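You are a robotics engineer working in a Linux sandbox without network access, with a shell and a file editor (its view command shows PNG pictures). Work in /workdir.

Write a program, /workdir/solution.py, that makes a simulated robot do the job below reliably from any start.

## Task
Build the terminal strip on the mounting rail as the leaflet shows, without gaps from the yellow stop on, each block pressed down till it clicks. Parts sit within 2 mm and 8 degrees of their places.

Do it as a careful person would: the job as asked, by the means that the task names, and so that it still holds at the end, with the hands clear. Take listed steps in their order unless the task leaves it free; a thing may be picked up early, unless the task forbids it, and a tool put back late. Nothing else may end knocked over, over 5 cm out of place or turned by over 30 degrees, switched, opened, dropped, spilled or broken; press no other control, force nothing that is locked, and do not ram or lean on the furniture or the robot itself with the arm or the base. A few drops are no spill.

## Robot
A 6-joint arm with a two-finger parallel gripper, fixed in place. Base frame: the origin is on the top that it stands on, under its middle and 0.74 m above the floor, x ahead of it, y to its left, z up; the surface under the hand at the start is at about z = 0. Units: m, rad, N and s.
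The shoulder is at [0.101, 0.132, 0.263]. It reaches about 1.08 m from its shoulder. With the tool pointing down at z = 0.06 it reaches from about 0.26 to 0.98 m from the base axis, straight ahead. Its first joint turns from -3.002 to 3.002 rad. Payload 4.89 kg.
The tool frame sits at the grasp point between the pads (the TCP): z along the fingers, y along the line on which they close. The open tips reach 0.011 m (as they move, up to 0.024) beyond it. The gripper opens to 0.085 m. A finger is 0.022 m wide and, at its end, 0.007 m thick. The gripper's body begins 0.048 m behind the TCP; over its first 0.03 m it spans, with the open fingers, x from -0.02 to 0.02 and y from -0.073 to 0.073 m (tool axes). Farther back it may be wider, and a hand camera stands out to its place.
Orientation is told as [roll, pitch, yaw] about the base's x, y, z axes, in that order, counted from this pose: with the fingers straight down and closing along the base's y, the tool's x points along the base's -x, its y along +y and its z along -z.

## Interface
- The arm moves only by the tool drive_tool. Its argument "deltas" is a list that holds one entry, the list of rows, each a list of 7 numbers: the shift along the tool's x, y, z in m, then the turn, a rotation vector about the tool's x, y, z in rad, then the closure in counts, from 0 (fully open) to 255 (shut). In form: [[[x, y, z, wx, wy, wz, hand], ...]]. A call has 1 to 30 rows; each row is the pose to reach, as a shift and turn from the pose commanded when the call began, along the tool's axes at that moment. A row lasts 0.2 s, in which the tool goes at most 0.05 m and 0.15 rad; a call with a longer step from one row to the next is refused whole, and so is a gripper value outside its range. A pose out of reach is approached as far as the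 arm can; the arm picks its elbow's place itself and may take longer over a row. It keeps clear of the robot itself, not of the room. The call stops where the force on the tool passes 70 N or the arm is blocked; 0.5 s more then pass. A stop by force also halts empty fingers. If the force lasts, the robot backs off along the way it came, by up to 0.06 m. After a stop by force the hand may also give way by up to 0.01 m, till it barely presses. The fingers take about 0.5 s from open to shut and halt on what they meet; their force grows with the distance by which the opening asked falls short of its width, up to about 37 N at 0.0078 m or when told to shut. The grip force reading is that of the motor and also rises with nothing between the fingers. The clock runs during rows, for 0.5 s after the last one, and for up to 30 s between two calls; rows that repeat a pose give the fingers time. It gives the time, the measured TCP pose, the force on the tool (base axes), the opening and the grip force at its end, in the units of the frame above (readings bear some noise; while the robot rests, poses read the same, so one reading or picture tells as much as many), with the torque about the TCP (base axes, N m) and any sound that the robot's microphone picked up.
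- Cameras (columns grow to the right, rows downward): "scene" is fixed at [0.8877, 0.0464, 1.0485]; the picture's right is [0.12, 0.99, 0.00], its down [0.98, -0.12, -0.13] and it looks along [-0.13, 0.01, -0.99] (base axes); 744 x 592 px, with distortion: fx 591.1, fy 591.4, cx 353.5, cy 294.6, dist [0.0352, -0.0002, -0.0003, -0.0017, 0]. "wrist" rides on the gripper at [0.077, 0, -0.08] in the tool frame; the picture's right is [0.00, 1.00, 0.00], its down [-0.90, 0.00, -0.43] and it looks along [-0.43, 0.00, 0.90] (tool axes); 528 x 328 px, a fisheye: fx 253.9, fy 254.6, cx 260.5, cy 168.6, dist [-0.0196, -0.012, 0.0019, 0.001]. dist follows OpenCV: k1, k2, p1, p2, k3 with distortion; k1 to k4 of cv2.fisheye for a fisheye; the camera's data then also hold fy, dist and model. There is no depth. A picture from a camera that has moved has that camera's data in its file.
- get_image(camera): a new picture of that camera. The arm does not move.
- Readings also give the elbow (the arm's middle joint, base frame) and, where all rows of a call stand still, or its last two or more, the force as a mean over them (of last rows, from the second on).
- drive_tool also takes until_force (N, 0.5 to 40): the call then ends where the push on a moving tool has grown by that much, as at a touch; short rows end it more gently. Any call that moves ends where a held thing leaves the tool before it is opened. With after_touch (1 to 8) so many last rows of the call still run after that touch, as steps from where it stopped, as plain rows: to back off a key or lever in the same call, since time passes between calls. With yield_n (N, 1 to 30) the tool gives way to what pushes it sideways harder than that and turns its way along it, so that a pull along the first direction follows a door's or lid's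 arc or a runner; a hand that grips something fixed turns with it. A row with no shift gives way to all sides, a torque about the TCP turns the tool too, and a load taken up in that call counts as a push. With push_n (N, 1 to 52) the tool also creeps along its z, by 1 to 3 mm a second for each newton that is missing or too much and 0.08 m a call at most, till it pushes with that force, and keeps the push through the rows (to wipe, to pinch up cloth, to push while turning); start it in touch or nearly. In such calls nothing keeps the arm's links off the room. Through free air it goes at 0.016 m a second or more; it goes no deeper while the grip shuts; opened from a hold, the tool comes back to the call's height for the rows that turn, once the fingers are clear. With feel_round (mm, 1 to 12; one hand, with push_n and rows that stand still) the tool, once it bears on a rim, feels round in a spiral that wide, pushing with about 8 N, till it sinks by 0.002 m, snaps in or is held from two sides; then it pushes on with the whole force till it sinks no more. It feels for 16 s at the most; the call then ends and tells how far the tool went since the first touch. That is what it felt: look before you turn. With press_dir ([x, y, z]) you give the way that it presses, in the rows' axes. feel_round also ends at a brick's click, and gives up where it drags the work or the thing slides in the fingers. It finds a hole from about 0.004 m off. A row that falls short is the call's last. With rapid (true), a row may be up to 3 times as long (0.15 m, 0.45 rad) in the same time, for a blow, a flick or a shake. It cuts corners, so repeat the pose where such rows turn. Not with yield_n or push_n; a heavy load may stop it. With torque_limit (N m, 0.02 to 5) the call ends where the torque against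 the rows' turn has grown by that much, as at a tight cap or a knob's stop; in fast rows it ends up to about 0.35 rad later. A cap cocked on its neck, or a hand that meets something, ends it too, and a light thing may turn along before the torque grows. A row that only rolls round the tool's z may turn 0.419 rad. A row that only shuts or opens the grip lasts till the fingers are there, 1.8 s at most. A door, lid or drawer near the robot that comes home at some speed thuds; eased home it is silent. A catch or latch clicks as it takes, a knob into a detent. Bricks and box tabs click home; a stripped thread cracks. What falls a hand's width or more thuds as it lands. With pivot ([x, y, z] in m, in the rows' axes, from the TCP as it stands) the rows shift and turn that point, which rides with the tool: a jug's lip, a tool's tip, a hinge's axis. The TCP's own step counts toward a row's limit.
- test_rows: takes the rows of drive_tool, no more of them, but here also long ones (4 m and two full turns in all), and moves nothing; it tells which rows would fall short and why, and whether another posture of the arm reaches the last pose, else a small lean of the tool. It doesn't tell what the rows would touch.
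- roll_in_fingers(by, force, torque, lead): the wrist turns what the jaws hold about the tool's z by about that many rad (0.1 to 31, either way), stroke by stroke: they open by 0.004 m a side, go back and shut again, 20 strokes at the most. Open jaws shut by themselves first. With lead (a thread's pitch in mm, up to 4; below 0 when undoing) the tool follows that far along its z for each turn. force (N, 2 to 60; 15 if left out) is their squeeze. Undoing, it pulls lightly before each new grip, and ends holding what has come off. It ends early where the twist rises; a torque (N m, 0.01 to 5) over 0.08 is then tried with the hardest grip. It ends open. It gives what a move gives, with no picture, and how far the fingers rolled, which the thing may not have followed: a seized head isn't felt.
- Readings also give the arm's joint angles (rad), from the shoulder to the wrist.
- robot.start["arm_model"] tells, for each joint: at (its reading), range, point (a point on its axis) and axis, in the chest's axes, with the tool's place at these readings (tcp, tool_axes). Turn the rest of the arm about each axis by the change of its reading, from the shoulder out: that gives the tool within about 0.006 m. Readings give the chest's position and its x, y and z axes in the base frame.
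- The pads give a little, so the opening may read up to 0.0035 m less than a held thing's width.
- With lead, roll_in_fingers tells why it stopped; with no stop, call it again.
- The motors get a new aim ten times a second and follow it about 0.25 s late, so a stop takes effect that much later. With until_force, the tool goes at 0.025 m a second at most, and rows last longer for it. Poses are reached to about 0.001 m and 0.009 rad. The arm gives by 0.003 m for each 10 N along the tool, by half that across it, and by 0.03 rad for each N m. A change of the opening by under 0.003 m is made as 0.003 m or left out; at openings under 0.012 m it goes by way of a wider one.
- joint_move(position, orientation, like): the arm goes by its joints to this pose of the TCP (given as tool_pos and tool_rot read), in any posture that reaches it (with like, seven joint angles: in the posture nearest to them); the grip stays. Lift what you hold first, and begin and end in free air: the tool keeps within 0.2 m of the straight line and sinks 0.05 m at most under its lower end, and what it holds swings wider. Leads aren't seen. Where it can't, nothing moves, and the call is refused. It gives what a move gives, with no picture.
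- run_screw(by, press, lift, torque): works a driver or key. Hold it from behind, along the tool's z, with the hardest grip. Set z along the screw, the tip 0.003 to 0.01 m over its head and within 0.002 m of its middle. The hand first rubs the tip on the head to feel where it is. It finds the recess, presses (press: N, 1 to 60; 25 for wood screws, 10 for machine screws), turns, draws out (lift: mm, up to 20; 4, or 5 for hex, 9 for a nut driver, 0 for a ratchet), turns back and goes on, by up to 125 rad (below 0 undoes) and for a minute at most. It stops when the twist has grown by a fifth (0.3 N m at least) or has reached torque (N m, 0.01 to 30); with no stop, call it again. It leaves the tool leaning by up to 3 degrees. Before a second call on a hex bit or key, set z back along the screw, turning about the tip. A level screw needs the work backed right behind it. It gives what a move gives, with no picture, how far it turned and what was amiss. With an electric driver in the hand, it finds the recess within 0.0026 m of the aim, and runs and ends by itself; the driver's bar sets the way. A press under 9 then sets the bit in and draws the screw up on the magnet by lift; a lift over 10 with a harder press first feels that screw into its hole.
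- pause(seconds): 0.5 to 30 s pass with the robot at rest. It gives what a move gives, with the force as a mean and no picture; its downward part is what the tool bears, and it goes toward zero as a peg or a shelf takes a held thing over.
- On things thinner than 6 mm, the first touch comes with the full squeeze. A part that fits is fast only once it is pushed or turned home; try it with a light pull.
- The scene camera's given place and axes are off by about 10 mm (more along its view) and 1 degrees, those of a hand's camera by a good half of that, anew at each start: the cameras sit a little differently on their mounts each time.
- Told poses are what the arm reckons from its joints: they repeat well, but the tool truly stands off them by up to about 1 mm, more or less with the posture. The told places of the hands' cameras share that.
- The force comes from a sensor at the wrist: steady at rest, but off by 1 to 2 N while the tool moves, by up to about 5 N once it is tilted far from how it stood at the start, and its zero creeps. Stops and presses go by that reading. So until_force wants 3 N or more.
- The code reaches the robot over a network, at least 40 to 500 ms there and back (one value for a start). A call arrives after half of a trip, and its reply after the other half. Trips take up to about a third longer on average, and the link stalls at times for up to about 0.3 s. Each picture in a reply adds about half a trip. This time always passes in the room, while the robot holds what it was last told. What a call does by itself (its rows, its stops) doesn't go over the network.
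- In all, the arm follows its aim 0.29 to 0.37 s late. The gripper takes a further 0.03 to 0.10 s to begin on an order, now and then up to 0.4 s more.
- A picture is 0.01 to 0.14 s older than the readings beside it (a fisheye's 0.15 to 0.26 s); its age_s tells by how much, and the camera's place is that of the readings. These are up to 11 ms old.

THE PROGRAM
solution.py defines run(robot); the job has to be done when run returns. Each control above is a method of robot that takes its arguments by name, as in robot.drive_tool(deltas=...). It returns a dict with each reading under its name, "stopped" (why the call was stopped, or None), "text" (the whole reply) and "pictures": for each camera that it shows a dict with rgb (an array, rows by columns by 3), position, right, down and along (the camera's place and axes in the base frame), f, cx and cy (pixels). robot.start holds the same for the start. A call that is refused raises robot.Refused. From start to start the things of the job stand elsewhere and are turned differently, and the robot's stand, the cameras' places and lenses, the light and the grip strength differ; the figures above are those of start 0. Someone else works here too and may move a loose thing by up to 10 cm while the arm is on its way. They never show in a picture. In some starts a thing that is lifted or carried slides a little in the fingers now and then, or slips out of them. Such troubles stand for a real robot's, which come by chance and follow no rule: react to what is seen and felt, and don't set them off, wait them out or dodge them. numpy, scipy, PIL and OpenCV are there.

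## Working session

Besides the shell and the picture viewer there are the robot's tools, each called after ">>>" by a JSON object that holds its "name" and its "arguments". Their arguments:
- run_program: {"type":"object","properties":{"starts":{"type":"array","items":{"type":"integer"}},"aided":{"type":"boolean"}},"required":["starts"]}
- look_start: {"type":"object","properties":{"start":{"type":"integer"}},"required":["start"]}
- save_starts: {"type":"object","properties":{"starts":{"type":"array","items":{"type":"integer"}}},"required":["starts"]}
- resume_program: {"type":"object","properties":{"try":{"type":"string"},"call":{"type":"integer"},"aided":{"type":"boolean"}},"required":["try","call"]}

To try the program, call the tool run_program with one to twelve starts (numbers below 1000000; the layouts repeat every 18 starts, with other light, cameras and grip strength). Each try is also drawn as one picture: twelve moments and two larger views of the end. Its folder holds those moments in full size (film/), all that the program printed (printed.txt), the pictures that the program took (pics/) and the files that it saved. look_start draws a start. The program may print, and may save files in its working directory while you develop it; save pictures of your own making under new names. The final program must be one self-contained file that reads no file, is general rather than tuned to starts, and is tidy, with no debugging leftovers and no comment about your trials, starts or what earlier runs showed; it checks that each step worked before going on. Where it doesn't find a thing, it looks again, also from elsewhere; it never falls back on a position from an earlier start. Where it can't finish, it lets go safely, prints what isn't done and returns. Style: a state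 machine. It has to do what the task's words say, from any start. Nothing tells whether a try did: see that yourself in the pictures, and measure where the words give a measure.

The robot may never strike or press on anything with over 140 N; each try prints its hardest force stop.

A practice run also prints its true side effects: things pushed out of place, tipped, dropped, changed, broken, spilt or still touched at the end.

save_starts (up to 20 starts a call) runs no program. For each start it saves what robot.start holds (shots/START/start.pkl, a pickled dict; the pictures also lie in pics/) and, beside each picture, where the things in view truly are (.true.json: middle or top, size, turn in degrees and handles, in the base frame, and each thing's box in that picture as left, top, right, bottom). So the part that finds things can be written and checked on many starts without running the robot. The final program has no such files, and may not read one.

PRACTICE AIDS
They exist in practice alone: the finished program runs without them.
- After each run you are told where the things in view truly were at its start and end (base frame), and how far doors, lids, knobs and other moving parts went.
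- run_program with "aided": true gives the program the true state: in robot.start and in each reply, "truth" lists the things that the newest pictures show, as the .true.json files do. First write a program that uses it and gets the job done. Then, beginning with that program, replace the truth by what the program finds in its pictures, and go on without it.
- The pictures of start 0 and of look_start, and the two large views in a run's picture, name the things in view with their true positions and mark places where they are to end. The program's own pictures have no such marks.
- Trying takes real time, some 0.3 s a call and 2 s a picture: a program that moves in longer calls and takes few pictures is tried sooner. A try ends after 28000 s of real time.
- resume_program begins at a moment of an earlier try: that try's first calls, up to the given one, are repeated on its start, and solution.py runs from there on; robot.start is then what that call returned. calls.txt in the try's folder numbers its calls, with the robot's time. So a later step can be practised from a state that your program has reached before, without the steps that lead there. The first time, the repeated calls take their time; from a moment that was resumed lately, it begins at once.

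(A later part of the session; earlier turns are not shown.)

```bash
cd /workdir && cat src/45_route.py src/60_cell.py
```

```text
# ------------------------------------------------------------ keeping clear

# The table counts as a little lower than it is, so that fingertips may all but touch it.
TABLE = Boxes(np.array([[0.6, 0.0, -0.5 - 0.6 * MM]]), np.eye(3)[None], np.array([[2.0, 2.0, 0.5]]))
TRAVEL_CLEARANCE = 0.008


def obstacles_of(things):
    return joined([TABLE] + [boxes_of([t]) for t in things + STAND])


def clearance(T, obstacles, narrow, wide=None, load=None, enough=0.02):
    """How far the robot stays from the obstacles with its tool at T.

    The load is a held thing, with its pose in the tool's frame.
    """
    things = hand_things(T, narrow, wide) + link_things(T)
    if load:
        things.append(Thing(load.kind, load.shape, T @ load.T))
    return gap_between(boxes_of(things), obstacles, enough)


def rows_between(A, B):
    """Poses from A to B: straight for the TCP, and the way round that the wrist's joints allow."""
    a, b = posture(A), posture(B)
    n = max(1, math.ceil(apart(A, B)[0] / 0.04))
    while True:
        shares = np.arange(n + 1) / n
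        poses = [pose(wrist_rotation(*(a.angles + k * (b.angles - a.angles))), A[:3, 3] + k * (B[:3, 3] - A[:3, 3]))
                 for k in shares]
        widest = max(apart(p, q)[1] for p, q in zip(poses, poses[1:]))
        if widest < 0.13:
            return poses[1:]
        n = math.ceil(n * widest / 0.125)


def route(A, B, obstacles, width, load=None):
    """Rows from A to B that keep clear of the obstacles, or None."""
    def clear(T):
        return clearance(T, obstacles, width, load=load, enough=TRAVEL_CLEARANCE)

    def via(T, height, reach):
        out = T[:3, 3] - SHOULDER
        out[2] = 0
        return moved(T, UP * max(0, height - T[2, 3]) - unit(out) * max(0, np.linalg.norm(out) - reach))

    needed = min(TRAVEL_CLEARANCE, clear(A), clear(B)) - 0.5 * MM
    spare = min(0.0, posture(A).spare) - 0.03
    ways = [[B]]
    for reach, height in itertools.product((1.2, 0.8, 0.6, 0.42), (0.12, 0.17, 0.24, 0.33, 0.42)):
        ways.append([via(A, height, reach), via(B, height, reach), B])
        ways.append([via(A, height, 1.2), via(A, height, reach), via(B, height, reach), via(B, height, 1.2), B])
    for way in ways:
        if all(posture(T).spare > spare for T in way):
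            legs = [rows_between(P, Q) for P, Q in zip([A] + way, way) if max(apart(P, Q)) > 1e-9 or Q is B]
            if all(posture(T).spare > spare and clear(T) >= needed for leg in legs for T in leg):
                return [T for leg in legs for T in leg + leg[-1:]]
    return None


def viewpoints(target, distance, start, wanted_yaw=None, wanted_pitch=0.0):
    """Tool poses that aim the wrist camera at the target, the handiest first."""
    found = []
    now = posture(start)
    for yaw, pitch in itertools.product(np.radians(np.arange(0, 360, 15)), (0.0, 0.22, 0.44, -0.26, -0.52)):
        rot = (turn(0, 0, yaw) @ turn(0, pitch, 0))[:3, :3] @ TOOL_DOWN
        T = pose(rot, target - rot @ (CAMERA_AT + distance * CAMERA_ALONG))
        stance = posture(T)
        if stance.spare >= 0:
            cost = 2 * abs(pitch - wanted_pitch) + 0.15 * np.abs(stance.angles - now.angles).sum()
            found.append((cost + (0 if wanted_yaw is None else abs(wrap(yaw - wanted_yaw))), T))
    return [T for _, T in sorted(found, key=lambda f: f[0])]
# --------------------------------------------------- what is known of the table

LEAST_MATCH = 0.5       # of a fixture's colours with a picture
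LEAFLET_MATCH = 0.57    # stricter, since the leaflet is not measured from close by afterwards
LEAST_SUPPORT = 0.42    # of a thing's edges by a picture
PARK_HEIGHT = 0.38
ROUGH_MARGIN, FINE_MARGIN = 0.022, 0.008    # round the leaflet, before and after the scene camera is aligned
# Distance, aim along the board, facing (in half turns) and pitch of the views of the board.
BOARD_VIEWS = [(0.3, 0, 0.5, 0), (0.2, -0.06, 0, 0), (0.2, 0.06, 0, 0.44), (0.19, 0.06, 0.5, -0.26),
               (0.2, 0.06, 1, 0), (0.2, -0.06, 1, 0.44), (0.19, -0.06, -0.5, -0.26)]
# The room over a spot of the table that a leaning hand needs, on top of what an upright one does.
LEANING_ROOM = Shape([box(1, 1, (0, 60), "hand"), box(30, 30, (60, 120), "hand"), box(90, 90, (120, 200), "hand")], 0.1)


def convincing(sighting):
    return sighting.fill > 0 and sighting.support > LEAST_SUPPORT


def measure_fixture(view, name, T, others):
    """Finds a fixture near T in this view alone. Returns its fitted things and their edges, or None."""
    T, score = search_fixture(view, name, places=places_round(T))
    things = stocked(name, T)
    marks = fit([view], Freedom(things, 10, (0.02, 0.02, 0.05)), others, (6, 4, 2.5, 1.5))
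    trace("measure", name, round(score, 2), round(edge_support(marks), 2))
    return (things, marks) if score > 0.8 * LEAST_MATCH and edge_support(marks) > LEAST_SUPPORT else None


class Cell:
    """The arm, its cameras, and the things on the table as last seen."""

    def __init__(self, robot):
        self.arm = Arm(robot)
        self.mounts = {"scene": Mount(), "wrist": Mount()}
        self.fixtures = {}
        self.measured = set()
        self.loose = []
        self.built = {}
        self.held = None
        self.overview = None
        self.just_seen = None
        self.dismissed = []
        self.knocked = False    # whether a move through free air met something

    def things(self, without=None):
        return [t for t in [*self.fixtures.values(), *self.built.values(), *self.loose] if t is not without]

    def look(self, camera="wrist"):
        picture = self.arm.picture(camera)
        robot = hand_things(self.arm.pose, self.arm.width) + STAND
        if camera == "scene":
            robot += link_things(self.arm.pose)
        return View(picture, self.mounts[camera], robot)

    def travel(self, goals, opening=None):
        """Goes through free air to the first of these poses that a clear way leads to."""
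        self.just_seen = None
        obstacles, width = obstacles_of(self.things()), max(self.arm.width, opening or 0)
        for goal in goals:
            if posture(goal).spare > -0.02 and clearance(goal, obstacles, width, load=self.held) > 0:
                rows = route(self.arm.aim, goal, obstacles, width, self.held)
                if rows:
                    if opening:
                        self.arm.closure = self.arm.count_for(opening)
                    if not self.arm.follow(rows + rows[-1:], free=True):
                        self.knocked = "left the tool" not in self.arm.stopped
                        raise Setback(f"the move was stopped: {self.arm.stopped}")
                    return
        raise Unreachable("no clear way leads there")

    def roomy(self, poses):
        """Those of the poses that leave the arm and the open hand good room."""
        obstacles = obstacles_of(self.things())
        return (T for T in poses if clearance(T, obstacles, FULLY_OPEN) > 0.015)

    def look_from(self, poses):
        self.travel(self.roomy(poses), FULLY_OPEN)
        return self.look()

    def look_at(self, target, distance, yaw=None, pitch=0.0):
        return self.look_from(T for far in (distance, distance + 0.05, distance + 0.12)
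                              for T in viewpoints(target, far, self.arm.aim, yaw, pitch))

    def park(self, swing=0.0):
        """Lifts the hand and draws it back, out of the scene camera's way.

        The first joint turns only by this swing, since the shoulder's housing could sweep the leaflet.
        """
        here = self.arm.aim
        if "leaflet" not in self.fixtures:
            with contextlib.suppress(Unreachable):
                self.travel([moved(here, UP * max(0.0, PARK_HEIGHT - here[2, 3]))])
        facing = posture(here).angles[0] + swing
        planes = [shift(*SHOULDER[:2]) @ turn(z=facing * share) @ shift(y=WRIST_SIDE) for share in (1, 0.5, 0)]
        self.travel(self.roomy(plane @ pose(TOOL_DOWN, (reach, 0, PARK_HEIGHT + rise)) for plane in planes
                               for reach in (0.28, 0.33, 0.38, 0.44, 0.52) for rise in (0, 0.06)))

    def survey(self, bearing):
        """A view from the hand, held high over the table in this direction."""
        return self.look_from(turn(0, 0, bearing) @ pose(turn(0, -0.44)[:3, :3] @ TOOL_DOWN, (reach, 0, PARK_HEIGHT))
                              for reach in (0.6, 0.5))

    def sight_fixtures(self, view):
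        """Notes roughly where the fixtures stand that this view shows and that are still missing."""
        for name in (*TRAY_SLOTS, "board"):
            if name not in self.fixtures:
                T, score = search_fixture(view, name, self.things())
                trace("sight", name, round(score, 2))
                if score > LEAST_MATCH:
                    self.fixtures[name] = Thing(name, FIXTURES[name], T)
        if "leaflet" not in self.fixtures and "board" in self.fixtures:
            behind_board = places_round(self.fixtures["board"].T @ shift(y=0.25), (0.25, 0.15, 0.5), 8000)
            T, score = max((search_fixture(view, "leaflet", self.things(), places) for places in (None, behind_board)),
                           key=lambda found: found[1])
            trace("sight", "leaflet", round(score, 2))
            if score > LEAFLET_MATCH:
                self.fixtures["leaflet"] = Thing("leaflet", FIXTURES["leaflet"], T, ROUGH_MARGIN)

    def resight_leaflet(self):
        """The leaflet is the only tall thing, so after a knock in free air its place is in doubt."""
        before, self.knocked = self.fixtures.pop("leaflet", None), False
        with contextlib.suppress(Setback):
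            self.park()
            self.sight_fixtures(self.look("scene"))
        if before:
            self.fixtures.setdefault("leaflet", before)

    def measure_board(self):
        """Looks at the board from all round. This fixes its pose and the wrist camera's mount.

        The other fixtures move along with the board, since their rough poses share its error.
        """
        board, mount = self.fixtures["board"], Freedom([self.mounts["wrist"]], 8, 0.015)
        stand = Freedom([board, *self.things(without=board)], (40, 40, 1), (0.002, 0.002, 0.1))
        yaw, all_marks = heading(board.T), []
        for distance, along, facing, pitch in BOARD_VIEWS:
            view = self.look_at(carry(board.T, (along, 0, 0.02)), distance, yaw + facing * math.pi, pitch)
            found = measure_fixture(view, "board", board.T, [])
            if found:
                all_marks.append(vouched(found[1][0], board))
                for reach in (60, 20, 10):
                    adjust(all_marks, [stand, mount], reach, finest=3)
                trace("  board", board.T[:3, 3], heading(board.T), self.mounts["wrist"].T[:3, 3], edge_support(all_marks))
        if len(all_marks) < 4 or edge_support(all_marks) < LEAST_SUPPORT:
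            del self.fixtures["board"]
            raise Setback("the board is not where it seemed to be")

    def measure_tray(self, name):
        tray = self.fixtures[name]
        views = []
        for facing in (0.5, -0.5):
            view = self.look_at(tray.middle, 0.26, heading(tray.T) + facing * math.pi)
            found = measure_fixture(view, name, tray.T, [])
            if found:
                views.append(view)
                tray.T = shift(*found[0][0].T[:2, 3]) @ turn(0, 0, heading(found[0][0].T))
        if not views:
            del self.fixtures[name]
            raise Setback(f"the {name} is not where it seemed to be")
        things = stocked(name, tray.T)
        fit(views, Freedom(things, (5, 5, 1), (0.002, 0.002, 0.03)), [], (4, 2.5, 1.5))
        tray.T = things[0].T
        self.loose += things[1:]

    def align_scene_camera(self, view):
        """Corrects the scene camera's mount by the measured fixtures, then places the leaflet anew."""
        all_marks = []
        for name in ("board", *TRAY_SLOTS):
            T = self.fixtures[name].T
            found = measure_fixture(view, name, T, [])
            if found:
                all_marks += map(vouched, found[1], stocked(name, T))
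        mount = Freedom([view.mount], 20, 0.03)
        for reach in (60, 20, 10):
            adjust(all_marks, [mount], reach, finest=2)
        trace("scene", view.mount.T[:3, 3], edge_support(all_marks))
        leaflet = self.fixtures["leaflet"]
        leaflet.T, leaflet.margin = search_fixture(view, "leaflet", places=places_round(leaflet.T))[0], FINE_MARGIN

    def missing(self):
        """The kinds of the parts whose places are not known."""
        have = [t.kind for t in [*self.built.values(), *self.loose, self.held] if t]
        return list((Counter(seat.kind for seat in SEATS) - Counter(have)).elements())

    def in_work_area(self, point):
        return -0.01 < point[2] < 0.13 and np.linalg.norm(point - SHOULDER) < 1.25 and any(
            np.linalg.norm(point - self.fixtures[name].middle) < 0.4 for name in ("board", *TRAY_SLOTS))

    def doubted(self, view, point):
        """The loose parts near the point that the view does not show where they were."""
        return [t for t in self.loose if np.linalg.norm(t.middle - point) < 0.09
                and gainsays(view, t, self.things(without=t))]

    def examine(self, point, kinds):
        """Looks at a point from two sides, and notes the part of these kinds that lies there."""
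        first = self.look_at(point, 0.17)
        doubted = self.doubted(first, point)
        known = [t for t in self.things() if t not in doubted]
        glimpse = max((locate_part(kind, [first], known, point, 0.025) for kind in kinds), key=lambda s: s.score)
        trace("glimpse", glimpse.thing.kind, glimpse.thing.middle, glimpse[1:], [t.kind for t in doubted])
        if glimpse.fill < 0 or glimpse.support < 0.4 * LEAST_SUPPORT:
            return False
        point, before = glimpse.thing.middle, unit(first.eye - glimpse.thing.middle)
        views = [first, self.look_from(T for far in (0.17, 0.22, 0.29) for T in sorted(
            viewpoints(point, far, self.arm.aim), key=lambda T: max(0.82, -before @ T[:3, :3] @ CAMERA_ALONG)))]
        seen = max((locate_part(kind, views, known, point, 0.02, [glimpse.thing.T] * (kind == glimpse.thing.kind))
                    for kind in kinds), key=lambda s: s.score)
        trace("examined", seen.thing.kind, seen.thing.middle, seen.thing.T[2, :3], seen[1:])
        if not convincing(seen):
            return False
        self.loose.append(seen.thing)
        self.just_seen = seen.thing
        for part in doubted:
            if gap_between(boxes_of([part]), boxes_of([seen.thing])) < -2.5 * MM \
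                    or all(gainsays(view, part, self.things(without=part)) for view in views):
                self.loose.remove(part)
        return True

    def follow_hints(self, view, most):
        """Examines up to so many spots of each colour at which this view hints at missing parts."""
        known = self.things()
        evidence = Evidence(view, known)
        hints = [(strength, KINDS[kind].paint, point) for kind in set(self.missing())
                 for strength, point in hints_of(kind, evidence, known) if self.in_work_area(point)]
        tries = Counter()
        for strength, paint, point in sorted(hints, key=lambda hint: -hint[0]):
            alike = {kind for kind in self.missing() if KINDS[kind].paint == paint}
            done = [p for colour, p in self.dismissed if colour == paint]
            done += [t.middle for t in self.loose if KINDS[t.kind].paint == paint and t not in known]
            if alike and tries[paint] < most and all(np.linalg.norm(point - p) > 0.018 for p in done):
                trace("hint", paint, strength, point)
                tries[paint] += 1
                with contextlib.suppress(Unreachable):
                    if self.examine(point, alike):
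                        continue
                self.dismissed.append((paint, point))

    def sweep_points(self):
        """Points that cover the work area, when each is looked at from high above."""
        board = self.fixtures["board"].T
        points = [self.fixtures[name].middle for name in ("board", *TRAY_SLOTS)]
        return points + list(carry(board, [(x, y, 0) for x in (-0.4, -0.14, 0.14, 0.4) for y in (-0.2, 0.12)]))

    def free_spots(self):
        """Bare spots of the table, with room round them and in easy reach; the best first."""
        board = self.fixtures["board"].T
        spots = carry(board, [(x, y, 0) for x in np.arange(-0.4, 0.41, 0.02) for y in np.arange(-0.3, 0.21, 0.02)])
        spots[:, 2] = 0
        room = gaps_between(LEANING_ROOM.boxes, boxes_of(self.things()), spots, 0.13)
        ring = [(r * math.cos(a), r * math.sin(a), 0) for r in (0.02, 0.045) for a in np.arange(8) * math.pi / 4]
        pixels = self.overview.project(spots[:, None] + ring)
        bare = mismatch(tint(cv2.blur(self.overview.rgb, (3, 3))[self.overview.index(pixels)]), PAINTS["table"]) < 9
        reach = np.linalg.norm(spots[:, :2] - SHOULDER[:2], axis=1)
        scores = (room + 0.5 * (bare & self.overview.shows(pixels)).mean(1) - (room < 0.04)
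                  - 0.7 * np.maximum(0, np.abs(reach - 0.6) - 0.08)
                  - 0.1 * np.linalg.norm(spots - board[:3, 3], axis=1))
        obstacles = obstacles_of(self.things())

        def cramped(spot):
            return clearance(pose(TOOL_DOWN, spot + 0.1 * UP), obstacles, FULLY_OPEN) < TRAVEL_CLEARANCE

        return sorted(spots[leaders(scores, spots / 0.1, 8)], key=cramped)[:3]
```

```bash
cd /workdir && cat src/70_job.py
```

```text
# ---------------------------------------------------------- the state machine

GUARD = 7.0             # N; a push that ends an approach
HARDEST_PUSH = 32.0     # N, for clicking a block in
SIDE_GAP = 4 * MM       # a block comes down this far from its neighbour
UNSEEN_SLIDE = 8 * MM   # a part may have slid this far in the fingers since it was last looked at
MOST_SETBACKS = 20      # with no part added to the strip in between
MOST_TRIES = 3          # to fit a part with one and the same grip


class Job:
    """Each state is a method that does one step, checks it, and returns the next state."""

    def __init__(self, robot):
        self.cell = Cell(robot)
        self.arm = self.cell.arm
        self.plan = None
        self.lost_at = None     # where a missing part was last known to be
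        self.searched = False   # since the last setback
        self.searches = 0
        self.setbacks = 0
        self.tries = 0

    def run(self):
        state = self.sight
        while state not in (self.finish, self.give_up):
            trace("STATE", state.__name__)
            try:
                state = state()
            except Exception as setback:    # a fit that breaks down also calls for a fresh look
                print(f"Setback: {setback}")
                trace("".join(__import__("traceback").format_exception(setback)) * (not isinstance(setback, Setback)))
                self.setbacks += 1
                self.searched = False
                state = self.recover
            if self.setbacks > MOST_SETBACKS:
                state = self.give_up
        state()

    @property
    def seat(self):
        """The number of the first seat that is still empty."""
        return min(set(range(len(SEATS))) - set(self.cell.built), default=None)

    def seated(self, index):
        """The part as it is to sit in this seat."""
        kind = SEATS[index].kind
        return Thing(kind, KINDS[kind].shape, self.cell.fixtures["board"].T @ SEATS[index].T)

    def at_hand(self):
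        """The known loose parts that fit the next seat."""
        return [t for t in self.cell.loose if t.kind == SEATS[self.seat].kind]

    # Finding things

    def sight(self):
        """Finds the board, the trays and the leaflet roughly; the first look comes before any move."""
        cell = self.cell
        cell.sight_fixtures(cell.look("scene"))
        for swing in (0.0, 0.9, -1.8):
            cell.park(swing)
            cell.overview = cell.look("scene")
            cell.sight_fixtures(cell.overview)
            if len(cell.fixtures) == len(FIXTURES):
                return self.measure
        for bearing in (0.0, 0.5, 1.0, -0.5, -1.0):
            cell.sight_fixtures(cell.survey(bearing))
            if len(cell.fixtures) == len(FIXTURES):
                return self.measure
        raise Setback("cannot find the " + ", ".join(sorted(set(FIXTURES) - set(cell.fixtures))))

    def measure(self):
        """Measures the board and the trays from close by, then looks for the small parts."""
        cell = self.cell
        if "board" not in cell.measured:
            cell.measure_board()
            cell.measured.add("board")
        for name in TRAY_SLOTS:
            if name not in cell.measured:
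                cell.measure_tray(name)
                cell.measured.add(name)
        cell.align_scene_camera(cell.overview)
        cell.measured.add("leaflet")
        cell.follow_hints(cell.overview, 5)
        return self.choose

    def search(self):
        """Looks for missing parts: where one was lost, then with the scene camera, then all over the table."""
        cell = self.cell
        cell.dismissed.clear()
        if self.lost_at is not None:
            point, self.lost_at = self.lost_at, None
            with contextlib.suppress(Unreachable):
                view = cell.look_at(point, 0.25)
                if self.plug_shows(self.seat, view):
                    return self.note_seated
                cell.follow_hints(view, 2)
        if cell.missing():
            with contextlib.suppress(Unreachable):
                cell.park((0.0, 0.7, -0.7)[self.searches % 3])
            self.searches += 1
            cell.overview = cell.look("scene")
            cell.follow_hints(cell.overview, 4)
        for point in cell.sweep_points():
            if not self.at_hand():
                with contextlib.suppress(Unreachable):
                    cell.follow_hints(cell.look_at(point, 0.32, 2.4 * self.searches), 1)
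        if not self.at_hand():
            raise Setback(f"cannot find the {SEATS[self.seat].kind}")
        self.searched = True
        return self.choose

    def lose(self, part, why):
        """Forgets where the part is, and returns the setback."""
        if part is self.cell.held:
            self.cell.held, self.lost_at = None, carry(self.arm.pose, part.middle) * (1, 1, 0) + 0.03 * UP
        else:
            self.cell.loose.remove(part)
            self.lost_at = part.middle
        return Setback(why)

    # Deciding what to move

    def plan_for(self, part, ignored=None):
        """The plan that brings the part to the next seat, or else to where it can be taken well; or None."""
        others = [t for t in self.cell.things(without=part) if t is not ignored]
        direct = None
        if part in self.at_hand() and all(t is part for t in self.in_the_way()):
            direct = plan_move(part, seat_targets(self.seated(self.seat).T), others)
        if direct and (direct.cost < AWKWARD or not KINDS[part.kind].stands):
            return direct
        seat = self.seated([seat.kind for seat in SEATS].index(part.kind)).T
        aside = plan_setting_down(part, seat, self.cell.free_spots(), others)
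        return aside._replace(cost=aside.cost + AWKWARD) if aside else direct

    def in_the_way(self):
        """Loose parts that lie where the strip is still to grow."""
        to_come = boxes_of([self.seated(k) for k in range(len(SEATS)) if k not in self.cell.built])
        return [t for t in self.cell.loose if gap_between(boxes_of([t]), to_come) < 0.015]

    def blockers(self, part):
        """The loose neighbours, of which any one keeps the hand from this part."""
        near = [t for t in self.cell.loose if t is not part and np.linalg.norm(t.middle - part.middle) < 0.09]
        return [t for t in near if self.plan_for(part, ignored=t)]

    def choose(self):
        if len(self.cell.measured) < len(FIXTURES):
            return self.sight
        if self.seat is None:
            return self.check_strip
        if not self.at_hand() or (self.cell.missing() and not self.searched):
            return self.search
        parts = self.in_the_way() or self.at_hand()
        plans = list(filter(None, map(self.plan_for, parts))) \
            or list(filter(None, map(self.plan_for, self.blockers(parts[0]))))
        if not plans:
            return self.shove
        self.plan = min(plans, key=lambda plan: plan.cost)
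        return self.pick if self.plan.thing is self.cell.just_seen else self.inspect

    def inspect(self):
        """A last look at the part from close by, since it may have been moved."""
        cell, part = self.cell, self.plan.thing
        tool = part.T @ inv(self.plan.hold)
        view = cell.look_at(part.middle, 0.17, heading(tool @ pose(TOOL_DOWN)))
        seen = relocate_part(part, view, cell.things(without=part))
        trace("inspect", part.kind, (seen.thing.middle - part.middle) / MM, apart(seen.thing.T, part.T)[1], seen[1:])
        if not convincing(seen) or np.linalg.norm(seen.thing.middle - part.middle) > 4 * MM:
            raise self.lose(part, f"the {part.kind} is not where it was")
        part.T = seen.thing.T
        self.plan = self.plan_for(part) or self.plan
        return self.pick

    def shove(self):
        """Pushes a part that the jaws cannot get round into the open."""
        cell, arm, part = self.cell, self.arm, (self.in_the_way() or self.at_hand())[0]
        if part is not cell.just_seen:
            raise self.lose(part, f"the {part.kind} is hard to get at")
        plan = plan_shove(part, cell.free_spots()[0], cell.things(without=part))
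        if plan is None:
            raise self.lose(part, f"there is no way to take the {part.kind}")
        trace("shove", plan.way, lean_of(plan.tool[:3, :3]))
        cell.travel([raised(plan.tool, SHUT)], SHUT)
        if arm.line(plan.tool, step=0.005, until_force=GUARD):
            arm.line(moved(plan.tool, plan.way), step=0.003, until_force=GUARD)
            trace("shoved", arm.force - arm.idle_force, arm.pose[:3, 3] - plan.tool[:3, 3])
            part.T = moved(part.T, arm.pose[:3, 3] - plan.tool[:3, 3])
            arm.line(moved(arm.aim, -2 * MM * unit(plan.way)))
        raise self.lose(part, f"the {part.kind} had to be pushed into the open")

    # Moving it

    def holds(self):
        return -4 < self.arm.width - self.plan.width < 2.5 and self.arm.width > 1

    def check_grip(self):
        if not self.holds():
            raise self.lose(self.cell.held, f"the {self.cell.held.kind} is not between the jaws")

    def pick(self):
        cell, arm, plan = self.cell, self.arm, self.plan
        part, load = plan.thing, Thing(plan.thing.kind, plan.thing.shape, plan.hold)
        tool = part.T @ inv(plan.hold)
        trace("plan", part.kind, plan.width, inv(plan.hold)[:3, 3] / MM, lean_of(tool[:3, :3]), lean_of((plan.target @ inv(plan.hold))[:3, :3]), plan.cost, plan.target[:3, 3], plan.target[2, 2])
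        cell.travel([raised(tool, plan.opening)], plan.opening)
        if not arm.line(tool, step=0.005, rest=1, until_force=GUARD):
            raise self.lose(part, f"the hand met something on its way down to the {part.kind}")
        x, _, z = (inv(arm.pose) @ part.T)[:3, 3]
        arm.grip(0)
        trace("gripped", arm.width, arm.force - arm.idle_force)
        cell.loose.remove(part)
        cell.held, self.tries = Thing(part.kind, part.shape, pose(plan.hold[:3, :3], (x, plan.hold[1, 3], z))), 0
        self.check_grip()
        lifted = arm.line(moved(tool, 0.02 * UP), step=0.007) and arm.line(raised(tool, plan.width, load))
        self.check_grip()
        if not lifted:
            raise Setback(f"the {part.kind} does not come free")
        return self.bring

    def bound_for_seat(self):
        return apart(self.plan.target, self.seated(self.seat).T)[0] < MM

    def tool_at_target(self):
        return self.plan.target @ inv(self.cell.held.T)

    def bring(self):
        """Brings the part over its place, and looks how far it has slid in the fingers."""
        cell, arm, held = self.cell, self.arm, self.cell.held
        self.tries += 1
        cell.travel([raised(self.tool_at_target(), self.plan.width, held)])
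        self.check_grip()
        downs = [held.T[:3, :3] @ -T[2, :3] for T in (self.plan.thing.T, self.plan.target)]
        seen = locate_held(held, cell.look(), arm.pose, cell.things(), unit(sum(downs) * (1, 0, 1)))
        now = inv(arm.pose) @ seen.thing.T
        trace("held", held.kind, (carry(now, held.shape.middle) - held.middle) / MM, seen[1:])
        if seen.support > 0.3 and apart(now, held.T)[0] > 2.5 * MM:
            held.T = now
        if not self.bound_for_seat():
            return self.set_down
        return self.plug_in if SEATS[self.seat].hosts else self.click_in

    def lower(self, T):
        arrived = self.arm.line(T, step=0.005, until_force=GUARD)
        self.check_grip()
        if not arrived:
            raise Setback(f"the {self.cell.held.kind} met something on its way down")

    def sink(self, tool):
        """Lowers the part till it touches; tells how far above this pose the tool is then."""
        self.arm.touch(moved(tool, -4 * MM * UP))
        self.check_grip()
        trace("sunk", self.arm.force - self.arm.idle_force, (self.arm.pose[:3, 3] - tool[:3, 3]) / MM, self.arm.clicked)
        return self.arm.pose[2, 3] - tool[2, 3]

    def click_in(self):
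        """Lowers a block beside its neighbour, closes the gap, and presses till it clicks."""
        cell, arm, held = self.cell, self.arm, self.cell.held
        along = cell.fixtures["board"].T[:3, 0]
        tool = moved(self.tool_at_target(), (0.3, 1.2, -0.6)[(self.tries - 1) % 3] * MM * along)
        for height, gap in ((0.05, SIDE_GAP), (0.014, SIDE_GAP), (0.014, 0)):
            self.lower(moved(tool, height * UP + gap * along))
        for height in np.arange(self.sink(tool) - 4 * MM, -15 * MM, -2.5 * MM):
            if arm.clicked or arm.bearing() > HARDEST_PUSH or not arm.line(moved(tool, height * UP), step=0.003):
                break
            trace("push", height, arm.force - arm.idle_force, (arm.pose[:3, 3] - tool[:3, 3]) / MM, arm.clicked)
        if not arm.clicked:
            raise Setback(f"the {held.kind} did not click")
        return self.release

    def plug_in(self):
        """Lowers a jumper or marker into its slot, feeling round for it if need be."""
        arm, tool = self.arm, self.tool_at_target()
        self.lower(moved(tool, PLUG_DEPTH * MM * UP + UNSEEN_SLIDE * UP))
        height = self.sink(tool)
        if height > UNSEEN_SLIDE:
            arm.feel_round(2 + self.tries, GUARD)
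            trace("felt", arm.force - arm.idle_force, (arm.pose[:3, 3] - tool[:3, 3]) / MM)
            tool[:2, 3] = arm.pose[:2, 3]
            height = self.sink(tool)
        if height > UNSEEN_SLIDE:
            raise Setback(f"the {self.cell.held.kind} does not go into its slot")
        arm.line(moved(tool, (height - 3 * MM) * UP), step=0.002)
        trace("pressed", arm.force - arm.idle_force, (arm.pose[:3, 3] - tool[:3, 3]) / MM)
        return self.release

    def set_down(self):
        tool = self.tool_at_target()
        self.arm.line(moved(tool, UNSEEN_SLIDE * UP), step=0.005, until_force=GUARD)
        self.sink(tool)
        return self.release

    def let_go(self):
        """Stops pressing, opens the jaws a little and draws back."""
        arm = self.arm
        if arm.bearing() > 3:
            arm.line(arm.pose, step=0.004)
        arm.grip(max(arm.width, self.plan.width) + RELEASE_PLAY)
        self.cell.held = None
        arm.line(moved(arm.aim, 0.02 * UP), step=0.007)
        arm.line(raised(arm.aim, arm.width), free=True)

    def release(self):
        held = self.cell.held
        self.let_go()
        if not self.bound_for_seat():
            self.cell.loose.append(Thing(held.kind, held.shape, self.plan.target))
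            self.setbacks += 1
            return self.choose
        return self.check_plug if SEATS[self.seat].hosts else self.note_seated

    # Checking

    def plug_shows(self, index, view):
        """Whether this is the seat of a jumper or marker, and the view shows one in it."""
        if not SEATS[index].hosts:
            return False
        plug = self.seated(index)
        seen = relocate_part(plug, view, self.cell.things(without=self.cell.built.get(index)))
        far, angle = apart(seen.thing.T, plug.T)
        trace("plug", index, (seen.thing.middle - plug.middle) / MM, angle, seen[1:])
        return convincing(seen) and far < 2 * MM and angle < math.radians(8)

    def plug_sits(self, index):
        """Looks at a jumper or marker from one side and, if in doubt, from others."""
        plug, yaw = self.seated(index), heading(self.cell.fixtures["board"].T)
        return any(self.plug_shows(index, self.cell.look_at(plug.middle, 0.19, yaw + facing * math.pi))
                   for facing in (0.25, -0.75, 0.75))

    def check_plug(self):
        if not self.plug_sits(self.seat):
            self.lost_at = self.seated(self.seat).middle
            raise Setback(f"the {SEATS[self.seat].kind} is not in its slot")
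        return self.note_seated

    def note_seated(self):
        self.cell.built[self.seat], self.setbacks = self.seated(self.seat), 0
        return self.choose

    def check_strip(self):
        """The blocks are locked, but the jumpers and markers could have been knocked out."""
        cell, board = self.cell, self.cell.fixtures["board"]
        view = cell.look_at(self.seated(len(STRIP)).middle, 0.21, heading(board.T) + 0.5 * math.pi)
        for index in range(len(STRIP), len(SEATS)):
            if not self.plug_shows(index, view) and not self.plug_sits(index):
                self.lost_at = cell.built.pop(index).middle
                raise Setback(f"the {SEATS[index].kind} has left its slot")
        return self.finish

    # Setbacks and ends

    def recover(self):
        """Gets the hand back into free air. A part that will not go in is put aside, to be taken anew."""
        cell, arm = self.cell, self.arm
        if cell.held:
            with contextlib.suppress(Setback):
                self.check_grip()
        if not cell.held and arm.closure == 255:
            arm.grip(max(arm.width, self.plan.width) + RELEASE_PLAY)
        arm.line(raised(arm.aim, arm.width, cell.held, least=0), step=0.01, free=True)
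        if cell.knocked:
            cell.resight_leaflet()
        if not cell.held:
            return self.choose
        if self.tries >= MOST_TRIES:
            self.aim_aside()
        return self.bring

    def aim_aside(self):
        cell = self.cell
        target = resting_place(cell.held, self.plan.width, cell.free_spots(), cell.things())
        if target is not None:
            self.plan = self.plan._replace(target=target)

    def give_up(self):
        """Puts down what is in the hand, draws back, and tells what is left to do."""
        cell, arm = self.cell, self.arm
        with contextlib.suppress(Setback):
            arm.line(raised(arm.aim, arm.width, cell.held, least=0), step=0.01, free=True)
            if cell.held:
                self.aim_aside()
                cell.travel([raised(self.tool_at_target(), self.plan.width, cell.held)])
                self.set_down()
        with contextlib.suppress(Setback):
            if cell.held:
                arm.touch(moved(arm.aim, -0.1 * UP))
                self.let_go()
            cell.park()
        left = [seat.kind for k, seat in enumerate(SEATS) if k not in cell.built]
        print("Not done. Still to be fitted: " + (", ".join(left) or "nothing, but the last check failed") + ".")

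    def finish(self):
        with contextlib.suppress(Setback):
            self.cell.park()
        print("The terminal strip is built.")


def run(robot):
    Job(robot).run()
```

>>> {"name": "run_program", "arguments": {"starts": [315,316,317,318,319,320,321,322,323]}}

```text
start 315: the program ran to its end; ended at 656 s after 369 calls; force stops 0; side effects: none; picture: runs/039_start315/film.png
truly, at the start (base frame, m): jumper bridge middle [0.668, 0.66, 0.014], turned 80.0 degrees; white group marker middle [0.865, 0.527, 0.015], turned 107.0 degrees; jumper bridge middle [0.518, 0.449, 0.014], turned 32.0 degrees; yellow group marker middle [0.63, 0.371, 0.013], turned 142.0 degrees; end stop middle [0.787, 0.549, 0.03], turned -133.0 degrees; grey terminal middle [0.727, 0.485, 0.033], turned -133.0 degrees; grey terminal middle [0.686, 0.583, 0.033], turned -133.0 degrees; grey terminal middle [0.523, 0.143, 0.033], turned -108.0 degrees; earth terminal middle [0.757, 0.517, 0.033], turned -133.0 degrees; partition plate middle [0.432, 0.172, 0.037], turned -108.0 degrees; red terminal middle [0.656, 0.55, 0.033], turned -133.0 degrees; red terminal middle [0.536, 0.185, 0.033], turned -108.0 degrees; blue terminal middle [0.697, 0.453, 0.033], turned -133.0 degrees; blue terminal middle [0.509, 0.101, 0.033], turned -108.0 degrees; earth terminal middle [0.496, 0.059, 0.033], turned -108.0 degrees; end stop middle [0.418, 0.13, 0.03], turned -108.0 degrees
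truly, at the end (base frame, m): jumper bridge middle [0.532, 0.335, 0.072], turned 45.0 degrees; white group marker middle [0.6, 0.402, 0.067], turned 45.0 degrees; jumper bridge middle [0.55, 0.353, 0.072], turned 45.0 degrees; yellow group marker middle [0.512, 0.315, 0.067], turned -135.0 degrees; end stop middle [0.512, 0.314, 0.044], turned -135.0 degrees; grey terminal middle [0.592, 0.394, 0.046], turned -135.0 degrees; grey terminal middle [0.583, 0.385, 0.046], turned -135.0 degrees; grey terminal middle [0.574, 0.377, 0.046], turned -135.0 degrees; earth terminal middle [0.566, 0.368, 0.046], turned -135.0 degrees; partition plate middle [0.56, 0.362, 0.051], turned -135.0 degrees; red terminal middle [0.554, 0.356, 0.046], turned -135.0 degrees; red terminal middle [0.546, 0.348, 0.046], turned -135.0 degrees; blue terminal middle [0.537, 0.339, 0.046], turned -135.0 degrees; blue terminal middle [0.528, 0.331, 0.046], turned -135.0 degrees; earth terminal middle [0.52, 0.322, 0.046], turned -135.0 degrees; end stop middle [0.6, 0.402, 0.044], turned -134.0 degrees
The terminal strip is built.

start 316: the program ran to its end; ended at 674 s after 374 calls; force stops 0; side effects: none; picture: runs/039_start316/film.png
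truly, at the start (base frame, m): jumper bridge middle [0.18, -0.407, 0.014], turned 57.0 degrees; white group marker middle [0.567, -0.332, 0.015], turned 124.0 degrees; jumper bridge middle [0.653, -0.329, 0.014], turned -61.0 degrees; yellow group marker middle [0.928, -0.307, 0.015], turned -86.0 degrees; end stop middle [0.297, -0.446, 0.03], turned -24.0 degrees; grey terminal middle [0.378, -0.481, 0.033], turned -24.0 degrees; grey terminal middle [0.299, -0.551, 0.033], turned -24.0 degrees; grey terminal middle [0.774, -0.285, 0.033], turned -6.0 degrees; earth terminal middle [0.338, -0.464, 0.033], turned -24.0 degrees; partition plate middle [0.764, -0.381, 0.037], turned -6.0 degrees; red terminal middle [0.34, -0.569, 0.033], turned -24.0 degrees; red terminal middle [0.73, -0.281, 0.033], turned -6.0 degrees; blue terminal middle [0.418, -0.499, 0.033], turned -24.0 degrees; blue terminal middle [0.817, -0.29, 0.033], turned -6.0 degrees; earth terminal middle [0.861, -0.294, 0.033], turned -6.0 degrees; end stop middle [0.807, -0.385, 0.03], turned -6.0 degrees
truly, at the end (base frame, m): jumper bridge middle [0.586, -0.41, 0.072], turned 180.0 degrees; white group marker middle [0.492, -0.41, 0.067], turned -180.0 degrees; jumper bridge middle [0.562, -0.41, 0.072], turned 180.0 degrees; yellow group marker middle [0.616, -0.41, 0.067], turned 0.0 degrees; end stop middle [0.492, -0.41, 0.044], turned 0.0 degrees; grey terminal middle [0.503, -0.41, 0.046], turned 0.0 degrees; grey terminal middle [0.515, -0.41, 0.046], turned 0.0 degrees; grey terminal middle [0.528, -0.41, 0.046], turned 1.0 degrees; earth terminal middle [0.54, -0.41, 0.046], turned 0.0 degrees; partition plate middle [0.548, -0.41, 0.051], turned 0.0 degrees; red terminal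 middle [0.556, -0.41, 0.046], turned 0.0 degrees; red terminal middle [0.568, -0.41, 0.046], turned 0.0 degrees; blue terminal middle [0.581, -0.41, 0.046], turned 0.0 degrees; blue terminal middle [0.593, -0.41, 0.046], turned 0.0 degrees; earth terminal middle [0.605, -0.41, 0.046], turned 0.0 degrees; end stop middle [0.616, -0.41, 0.044], turned 1.0 degrees
The terminal strip is built.

start 317: the program ran to its end; ended at 685 s after 357 calls; force stops 0; side effects: none; picture: runs/039_start317/film.png
truly, at the start (base frame, m): jumper bridge middle [0.484, 0.419, 0.014], turned 50.0 degrees; white group marker middle [0.771, 0.663, 0.015], turned -65.0 degrees; jumper bridge middle [0.256, 0.274, 0.014], turned 22.0 degrees; yellow group marker middle [0.599, 0.275, 0.015], turned 81.0 degrees; end stop middle [0.688, 0.64, 0.03], turned -127.0 degrees; grey terminal middle [0.636, 0.57, 0.033], turned -127.0 degrees; grey terminal middle [0.585, 0.663, 0.033], turned -127.0 degrees; grey terminal middle [0.497, 0.083, 0.033], turned -157.0 degrees; earth terminal middle [0.662, 0.605, 0.033], turned -127.0 degrees; partition plate middle [0.46, 0.171, 0.037], turned -157.0 degrees; red terminal middle [0.559, 0.627, 0.033], turned -127.0 degrees; red terminal middle [0.537, 0.1, 0.033], turned -157.0 degrees; blue terminal middle [0.609, 0.535, 0.033], turned -127.0 degrees; blue terminal middle [0.456, 0.066, 0.033], turned -157.0 degrees; earth terminal middle [0.416, 0.048, 0.033], turned -157.0 degrees; end stop middle [0.419, 0.154, 0.03], turned -157.0 degrees
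truly, at the end (base frame, m): jumper bridge middle [0.551, 0.352, 0.072], turned 45.0 degrees; white group marker middle [0.6, 0.402, 0.067], turned -135.0 degrees; jumper bridge middle [0.533, 0.335, 0.072], turned 45.0 degrees; yellow group marker middle [0.512, 0.314, 0.067], turned 45.0 degrees; end stop middle [0.6, 0.402, 0.044], turned -135.0 degrees; grey terminal middle [0.592, 0.394, 0.046], turned -135.0 degrees; grey terminal middle [0.583, 0.385, 0.046], turned -135.0 degrees; grey terminal middle [0.574, 0.377, 0.046], turned -135.0 degrees; earth terminal middle [0.566, 0.368, 0.046], turned -135.0 degrees; partition plate middle [0.56, 0.362, 0.051], turned -135.0 degrees; red terminal middle [0.554, 0.356, 0.046], turned -135.0 degrees; red terminal middle [0.546, 0.348, 0.046], turned -135.0 degrees; blue terminal middle [0.537, 0.339, 0.046], turned -135.0 degrees; blue terminal middle [0.528, 0.331, 0.046], turned -135.0 degrees; earth terminal middle [0.52, 0.322, 0.046], turned -135.0 degrees; end stop middle [0.512, 0.314, 0.044], turned -135.0 degrees
The terminal strip is built.

start 318: the program ran to its end; ended at 864 s after 424 calls; force stops 0; side effects: none; picture: runs/039_start318/film.png
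truly, at the start (base frame, m): jumper bridge middle [0.496, -0.352, 0.004], turned -139.0 degrees; white group marker middle [0.573, -0.458, 0.015], turned -170.0 degrees; jumper bridge middle [1.036, -0.228, 0.014], turned 20.0 degrees; yellow group marker middle [0.541, -0.282, 0.013], turned 26.0 degrees; end stop middle [0.3, -0.284, 0.03], turned -5.0 degrees; grey terminal middle [0.387, -0.291, 0.033], turned -5.0 degrees; grey terminal middle [0.336, -0.383, 0.033], turned -5.0 degrees; grey terminal middle [0.872, -0.172, 0.033], turned 3.0 degrees; earth terminal middle [0.344, -0.288, 0.033], turned -5.0 degrees; partition plate middle [0.877, -0.267, 0.037], turned 3.0 degrees; red terminal middle [0.38, -0.387, 0.033], turned -5.0 degrees; red terminal middle [0.828, -0.174, 0.033], turned 3.0 degrees; blue terminal middle [0.431, -0.295, 0.033], turned -5.0 degrees; blue terminal middle [0.916, -0.169, 0.033], turned 3.0 degrees; earth terminal middle [0.96, -0.167, 0.033], turned 3.0 degrees; end stop middle [0.921, -0.265, 0.03], turned 3.0 degrees
truly, at the end (base frame, m): jumper bridge middle [0.686, -0.31, 0.072], turned 0.0 degrees; white group marker middle [0.592, -0.31, 0.067], turned 180.0 degrees; jumper bridge middle [0.662, -0.31, 0.072], turned 0.0 degrees; yellow group marker middle [0.716, -0.31, 0.067], turned 0.0 degrees; end stop middle [0.716, -0.31, 0.044], turned 0.0 degrees; grey terminal middle [0.603, -0.31, 0.046], turned -1.0 degrees; grey terminal middle [0.627, -0.31, 0.046], turned 1.0 degrees; grey terminal middle [0.615, -0.31, 0.046], turned 0.0 degrees; earth terminal middle [0.64, -0.31, 0.046], turned 0.0 degrees; partition plate middle [0.648, -0.31, 0.051], turned 0.0 degrees; red terminal middle [0.668,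 -0.31, 0.046], turned 0.0 degrees; red terminal middle [0.656, -0.31, 0.046], turned 0.0 degrees; blue terminal middle [0.68, -0.31, 0.046], turned 0.0 degrees; blue terminal middle [0.693, -0.31, 0.046], turned 0.0 degrees; earth terminal middle [0.705, -0.31, 0.046], turned 0.0 degrees; end stop middle [0.592, -0.31, 0.044], turned 0.0 degrees
Setback: the jumper is not between the jaws
The terminal strip is built.

start 319: the program ran to its end; ended at 694 s after 365 calls; force stops 0; side effects: none; picture: runs/039_start319/film.png
truly, at the start (base frame, m): jumper bridge middle [0.881, -0.265, 0.014], turned -52.0 degrees; white group marker middle [0.848, -0.445, 0.013], turned 114.0 degrees; jumper bridge middle [0.499, -0.375, 0.022], turned 113.0 degrees; yellow group marker middle [0.509, -0.427, 0.015], turned 135.0 degrees; end stop middle [0.807, -0.509, 0.03], turned 159.0 degrees; grey terminal middle [0.725, -0.478, 0.033], turned 159.0 degrees; grey terminal middle [0.8, -0.404, 0.033], turned 159.0 degrees; grey terminal middle [0.239, -0.476, 0.033], turned 146.0 degrees; earth terminal middle [0.766, -0.494, 0.033], turned 159.0 degrees; partition plate middle [0.293, -0.397, 0.037], turned 146.0 degrees; red terminal middle [0.759, -0.388, 0.033], turned 159.0 degrees; red terminal middle [0.276, -0.501, 0.033], turned 146.0 degrees; blue terminal middle [0.684, -0.462, 0.033], turned 159.0 degrees; blue terminal middle [0.203, -0.451, 0.033], turned 146.0 degrees; earth terminal middle [0.167, -0.426, 0.033], turned 146.0 degrees; end stop middle [0.257, -0.372, 0.03], turned 146.0 degrees
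truly, at the end (base frame, m): jumper bridge middle [0.488, -0.34, 0.072], turned -180.0 degrees; white group marker middle [0.559, -0.34, 0.067], turned 180.0 degrees; jumper bridge middle [0.464, -0.34, 0.072], turned -180.0 degrees; yellow group marker middle [0.434, -0.34, 0.067], turned -180.0 degrees; end stop middle [0.558, -0.34, 0.044], turned 180.0 degrees; grey terminal middle [0.547, -0.34, 0.046], turned -179.0 degrees; grey terminal middle [0.522, -0.34, 0.046], turned -180.0 degrees; grey terminal middle [0.535, -0.34, 0.046], turned -180.0 degrees; earth terminal middle [0.51, -0.34, 0.046], turned -179.0 degrees; partition plate middle [0.502, -0.34, 0.051], turned 180.0 degrees; red terminal middle [0.482, -0.34, 0.046], turned -179.0 degrees; red terminal middle [0.494, -0.34, 0.046], turned -180.0 degrees; blue terminal middle [0.457, -0.34, 0.046], turned -180.0 degrees; blue terminal middle [0.469, -0.34, 0.046], turned -180.0 degrees; earth terminal middle [0.445, -0.34, 0.046], turned 180.0 degrees; end stop middle [0.434, -0.34, 0.044], turned 180.0 degrees
The terminal strip is built.

start 320: the program ran to its end; ended at 736 s after 371 calls; force stops 0; side effects: none; picture: runs/039_start320/film.png
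truly, at the start (base frame, m): jumper bridge middle [0.634, 0.38, 0.022], turned 12.0 degrees; white group marker middle [0.428, 0.381, 0.015], turned -29.0 degrees; jumper bridge middle [0.448, 0.342, 0.014], turned -25.0 degrees; yellow group marker middle [0.452, 0.288, 0.015], turned 105.0 degrees; end stop middle [0.91, 0.481, 0.03], turned -140.0 degrees; grey terminal middle [0.842, 0.424, 0.033], turned -140.0 degrees; grey terminal middle [0.814, 0.526, 0.033], turned -140.0 degrees; grey terminal middle [0.419, 0.171, 0.033], turned -123.0 degrees; earth terminal middle [0.876, 0.452, 0.033], turned -140.0 degrees; partition plate middle [0.338, 0.222, 0.037], turned -123.0 degrees; red terminal middle [0.78, 0.497, 0.033], turned -140.0 degrees; red terminal middle [0.443, 0.208, 0.033], turned -123.0 degrees; blue terminal middle [0.809, 0.396, 0.033], turned -140.0 degrees; blue terminal middle [0.396, 0.134, 0.033], turned -123.0 degrees; earth terminal middle [0.372, 0.096, 0.033], turned -123.0 degrees; end stop middle [0.315, 0.185, 0.03], turned -123.0 degrees
truly, at the end (base frame, m): jumper bridge middle [0.55, 0.353, 0.072], turned 45.0 degrees; white group marker middle [0.6, 0.402, 0.067], turned 45.0 degrees; jumper bridge middle [0.533, 0.335, 0.072], turned -135.0 degrees; yellow group marker middle [0.512, 0.314, 0.067], turned 45.0 degrees; end stop middle [0.512, 0.314, 0.044], turned -135.0 degrees; grey terminal middle [0.592, 0.394, 0.046], turned -135.0 degrees; grey terminal middle [0.574, 0.377, 0.046], turned -135.0 degrees; grey terminal middle [0.583, 0.385, 0.046], turned -135.0 degrees; earth terminal middle [0.52, 0.322, 0.046], turned -135.0 degrees; partition plate middle [0.56, 0.362, 0.051], turned -135.0 degrees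; red terminal middle [0.554, 0.356, 0.046], turned -135.0 degrees; red terminal middle [0.546, 0.348, 0.046], turned -135.0 degrees; blue terminal middle [0.537, 0.339, 0.046], turned -135.0 degrees; blue terminal middle [0.528, 0.331, 0.046], turned -135.0 degrees; earth terminal middle [0.566, 0.368, 0.046], turned 45.0 degrees; end stop middle [0.6, 0.402, 0.044], turned -135.0 degrees
The terminal strip is built.

start 321: the program ran to its end; ended at 751 s after 387 calls; force stops 0; side effects: none; picture: runs/039_start321/film.png
truly, at the start (base frame, m): jumper bridge middle [0.468, 0.484, 0.014], turned -35.0 degrees; white group marker middle [0.766, 0.721, 0.015], turned 112.0 degrees; jumper bridge middle [0.47, 0.378, 0.022], turned 42.0 degrees; yellow group marker middle [0.382, 0.459, 0.015], turned -72.0 degrees; end stop middle [0.658, 0.633, 0.03], turned -148.0 degrees; grey terminal middle [0.583, 0.586, 0.033], turned -148.0 degrees; grey terminal middle [0.569, 0.69, 0.033], turned -148.0 degrees; grey terminal middle [0.443, 0.169, 0.033], turned -129.0 degrees; earth terminal middle [0.62, 0.609, 0.033], turned -148.0 degrees; partition plate middle [0.369, 0.229, 0.037], turned -129.0 degrees; red terminal middle [0.532, 0.667, 0.033], turned -148.0 degrees; red terminal middle [0.471, 0.203, 0.033], turned -129.0 degrees; blue terminal middle [0.546, 0.562, 0.033], turned -148.0 degrees; blue terminal middle [0.416, 0.135, 0.033], turned -129.0 degrees; earth terminal middle [0.388, 0.1, 0.033], turned -129.0 degrees; end stop middle [0.341, 0.195, 0.03], turned -129.0 degrees
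truly, at the end (base frame, m): jumper bridge middle [0.498, 0.37, 0.072], turned -135.0 degrees; white group marker middle [0.564, 0.437, 0.067], turned 45.0 degrees; jumper bridge middle [0.515, 0.388, 0.072], turned 45.0 degrees; yellow group marker middle [0.476, 0.349, 0.067], turned -135.0 degrees; end stop middle [0.564, 0.437, 0.044], turned -135.0 degrees; grey terminal middle [0.556, 0.429, 0.046], turned -135.0 degrees; grey terminal middle [0.548, 0.421, 0.046], turned -135.0 degrees; grey terminal middle [0.539, 0.412, 0.046], turned -135.0 degrees; earth terminal middle [0.53, 0.403, 0.046], turned -135.0 degrees; partition plate middle [0.525, 0.398, 0.051], turned -135.0 degrees; red terminal middle [0.51, 0.383, 0.046], turned -135.0 degrees; red terminal middle [0.519, 0.392, 0.046], turned -135.0 degrees; blue terminal middle [0.502, 0.375, 0.046], turned -135.0 degrees; blue terminal middle [0.493, 0.366, 0.046], turned 45.0 degrees; earth terminal middle [0.484, 0.357, 0.046], turned -135.0 degrees; end stop middle [0.476, 0.349, 0.044], turned -135.0 degrees
The terminal strip is built.

start 322: the program ran to its end; ended at 779 s after 374 calls; force stops 0; side effects: none; picture: runs/039_start322/film.png
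truly, at the start (base frame, m): jumper bridge middle [0.713, 0.687, 0.014], turned 1.0 degrees; white group marker middle [0.644, 0.322, 0.005], turned 133.0 degrees; jumper bridge middle [0.593, 0.133, 0.014], turned 170.0 degrees; yellow group marker middle [0.266, 0.283, 0.015], turned 64.0 degrees; end stop middle [0.834, 0.505, 0.03], turned -151.0 degrees; grey terminal middle [0.757, 0.462, 0.033], turned -151.0 degrees; grey terminal middle [0.748, 0.567, 0.033], turned -151.0 degrees; grey terminal middle [0.527, 0.126, 0.033], turned -120.0 degrees; earth terminal middle [0.795, 0.484, 0.033], turned -151.0 degrees; partition plate middle [0.444, 0.174, 0.037], turned -120.0 degrees; red terminal middle [0.71, 0.546, 0.033], turned -151.0 degrees; red terminal middle [0.549, 0.164, 0.033], turned -120.0 degrees; blue terminal middle [0.719, 0.44, 0.033], turned -151.0 degrees; blue terminal middle [0.504, 0.088, 0.033], turned -120.0 degrees; earth terminal middle [0.482, 0.05, 0.033], turned -120.0 degrees; end stop middle [0.422, 0.136, 0.03], turned -120.0 degrees
truly, at the end (base frame, m): jumper bridge middle [0.533, 0.335, 0.072], turned 45.0 degrees; white group marker middle [0.6, 0.402, 0.067], turned -135.0 degrees; jumper bridge middle [0.55, 0.353, 0.072], turned -135.0 degrees; yellow group marker middle [0.512, 0.314, 0.067], turned 45.0 degrees; end stop middle [0.512, 0.314, 0.044], turned -135.0 degrees; grey terminal middle [0.592, 0.394, 0.046], turned -135.0 degrees; grey terminal middle [0.583, 0.385, 0.046], turned -135.0 degrees; grey terminal middle [0.574, 0.377, 0.046], turned -135.0 degrees; earth terminal middle [0.566, 0.368, 0.046], turned -135.0 degrees; partition plate middle [0.56, 0.362, 0.051], turned -135.0 degrees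; red terminal middle [0.554, 0.356, 0.046], turned -135.0 degrees; red terminal middle [0.546, 0.348, 0.046], turned -135.0 degrees; blue terminal middle [0.537, 0.339, 0.046], turned -135.0 degrees; blue terminal middle [0.528, 0.331, 0.046], turned -135.0 degrees; earth terminal middle [0.52, 0.322, 0.046], turned -135.0 degrees; end stop middle [0.6, 0.402, 0.044], turned -135.0 degrees
The terminal strip is built.

start 323: the program ran to its end; ended at 843 s after 413 calls; force stops 0; side effects: none; picture: runs/039_start323/film.png
truly, at the start (base frame, m): jumper bridge middle [0.472, 0.129, 0.011], turned -15.0 degrees; white group marker middle [0.675, 0.027, 0.015], turned -9.0 degrees; jumper bridge middle [0.601, -0.247, 0.014], turned 91.0 degrees; yellow group marker middle [0.546, -0.22, 0.015], turned -11.0 degrees; end stop middle [0.513, 0.09, 0.03], turned -39.0 degrees; grey terminal middle [0.581, 0.034, 0.033], turned -39.0 degrees; grey terminal middle [0.487, -0.012, 0.033], turned -39.0 degrees; grey terminal middle [0.927, -0.253, 0.033], turned -33.0 degrees; earth terminal middle [0.547, 0.062, 0.033], turned -39.0 degrees; partition plate middle [0.874, -0.333, 0.037], turned -33.0 degrees; red terminal middle [0.521, -0.04, 0.033], turned -39.0 degrees; red terminal middle [0.89, -0.229, 0.033], turned -33.0 degrees; blue terminal middle [0.615, 0.006, 0.033], turned -39.0 degrees; blue terminal middle [0.964, -0.276, 0.033], turned -33.0 degrees; earth terminal middle [1.0, -0.3, 0.033], turned -33.0 degrees; end stop middle [0.911, -0.357, 0.03], turned -33.0 degrees
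truly, at the end (base frame, m): jumper bridge middle [0.69, -0.209, 0.072], turned 135.0 degrees; white group marker middle [0.624, -0.143, 0.067], turned -45.0 degrees; jumper bridge middle [0.673, -0.192, 0.072], turned 135.0 degrees; yellow group marker middle [0.712, -0.231, 0.067], turned -45.0 degrees; end stop middle [0.624, -0.143, 0.044], turned -45.0 degrees; grey terminal middle [0.64, -0.159, 0.046], turned -44.0 degrees; grey terminal middle [0.632, -0.15, 0.046], turned -45.0 degrees; grey terminal middle [0.649, -0.168, 0.046], turned 135.0 degrees; earth terminal middle [0.657, -0.176, 0.046], turned -44.0 degrees; partition plate middle [0.663, -0.182, 0.051], turned -45.0 degrees; red terminal middle [0.669, -0.188, 0.046], turned -45.0 degrees; red terminal middle [0.678, -0.197, 0.046], turned -45.0 degrees; blue terminal middle [0.686, -0.205, 0.046], turned -45.0 degrees; blue terminal middle [0.695, -0.214, 0.046], turned -45.0 degrees; earth terminal middle [0.704, -0.222, 0.046], turned 135.0 degrees; end stop middle [0.712, -0.23, 0.044], turned 135.0 degrees
Setback: the move was stopped: stopped in row 15: the held thing left the tool; the commanded pose is now the measured one
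Setback: the move was stopped: stopped in row 12: the held thing left the tool; the commanded pose is now the measured one
The terminal strip is built.
```

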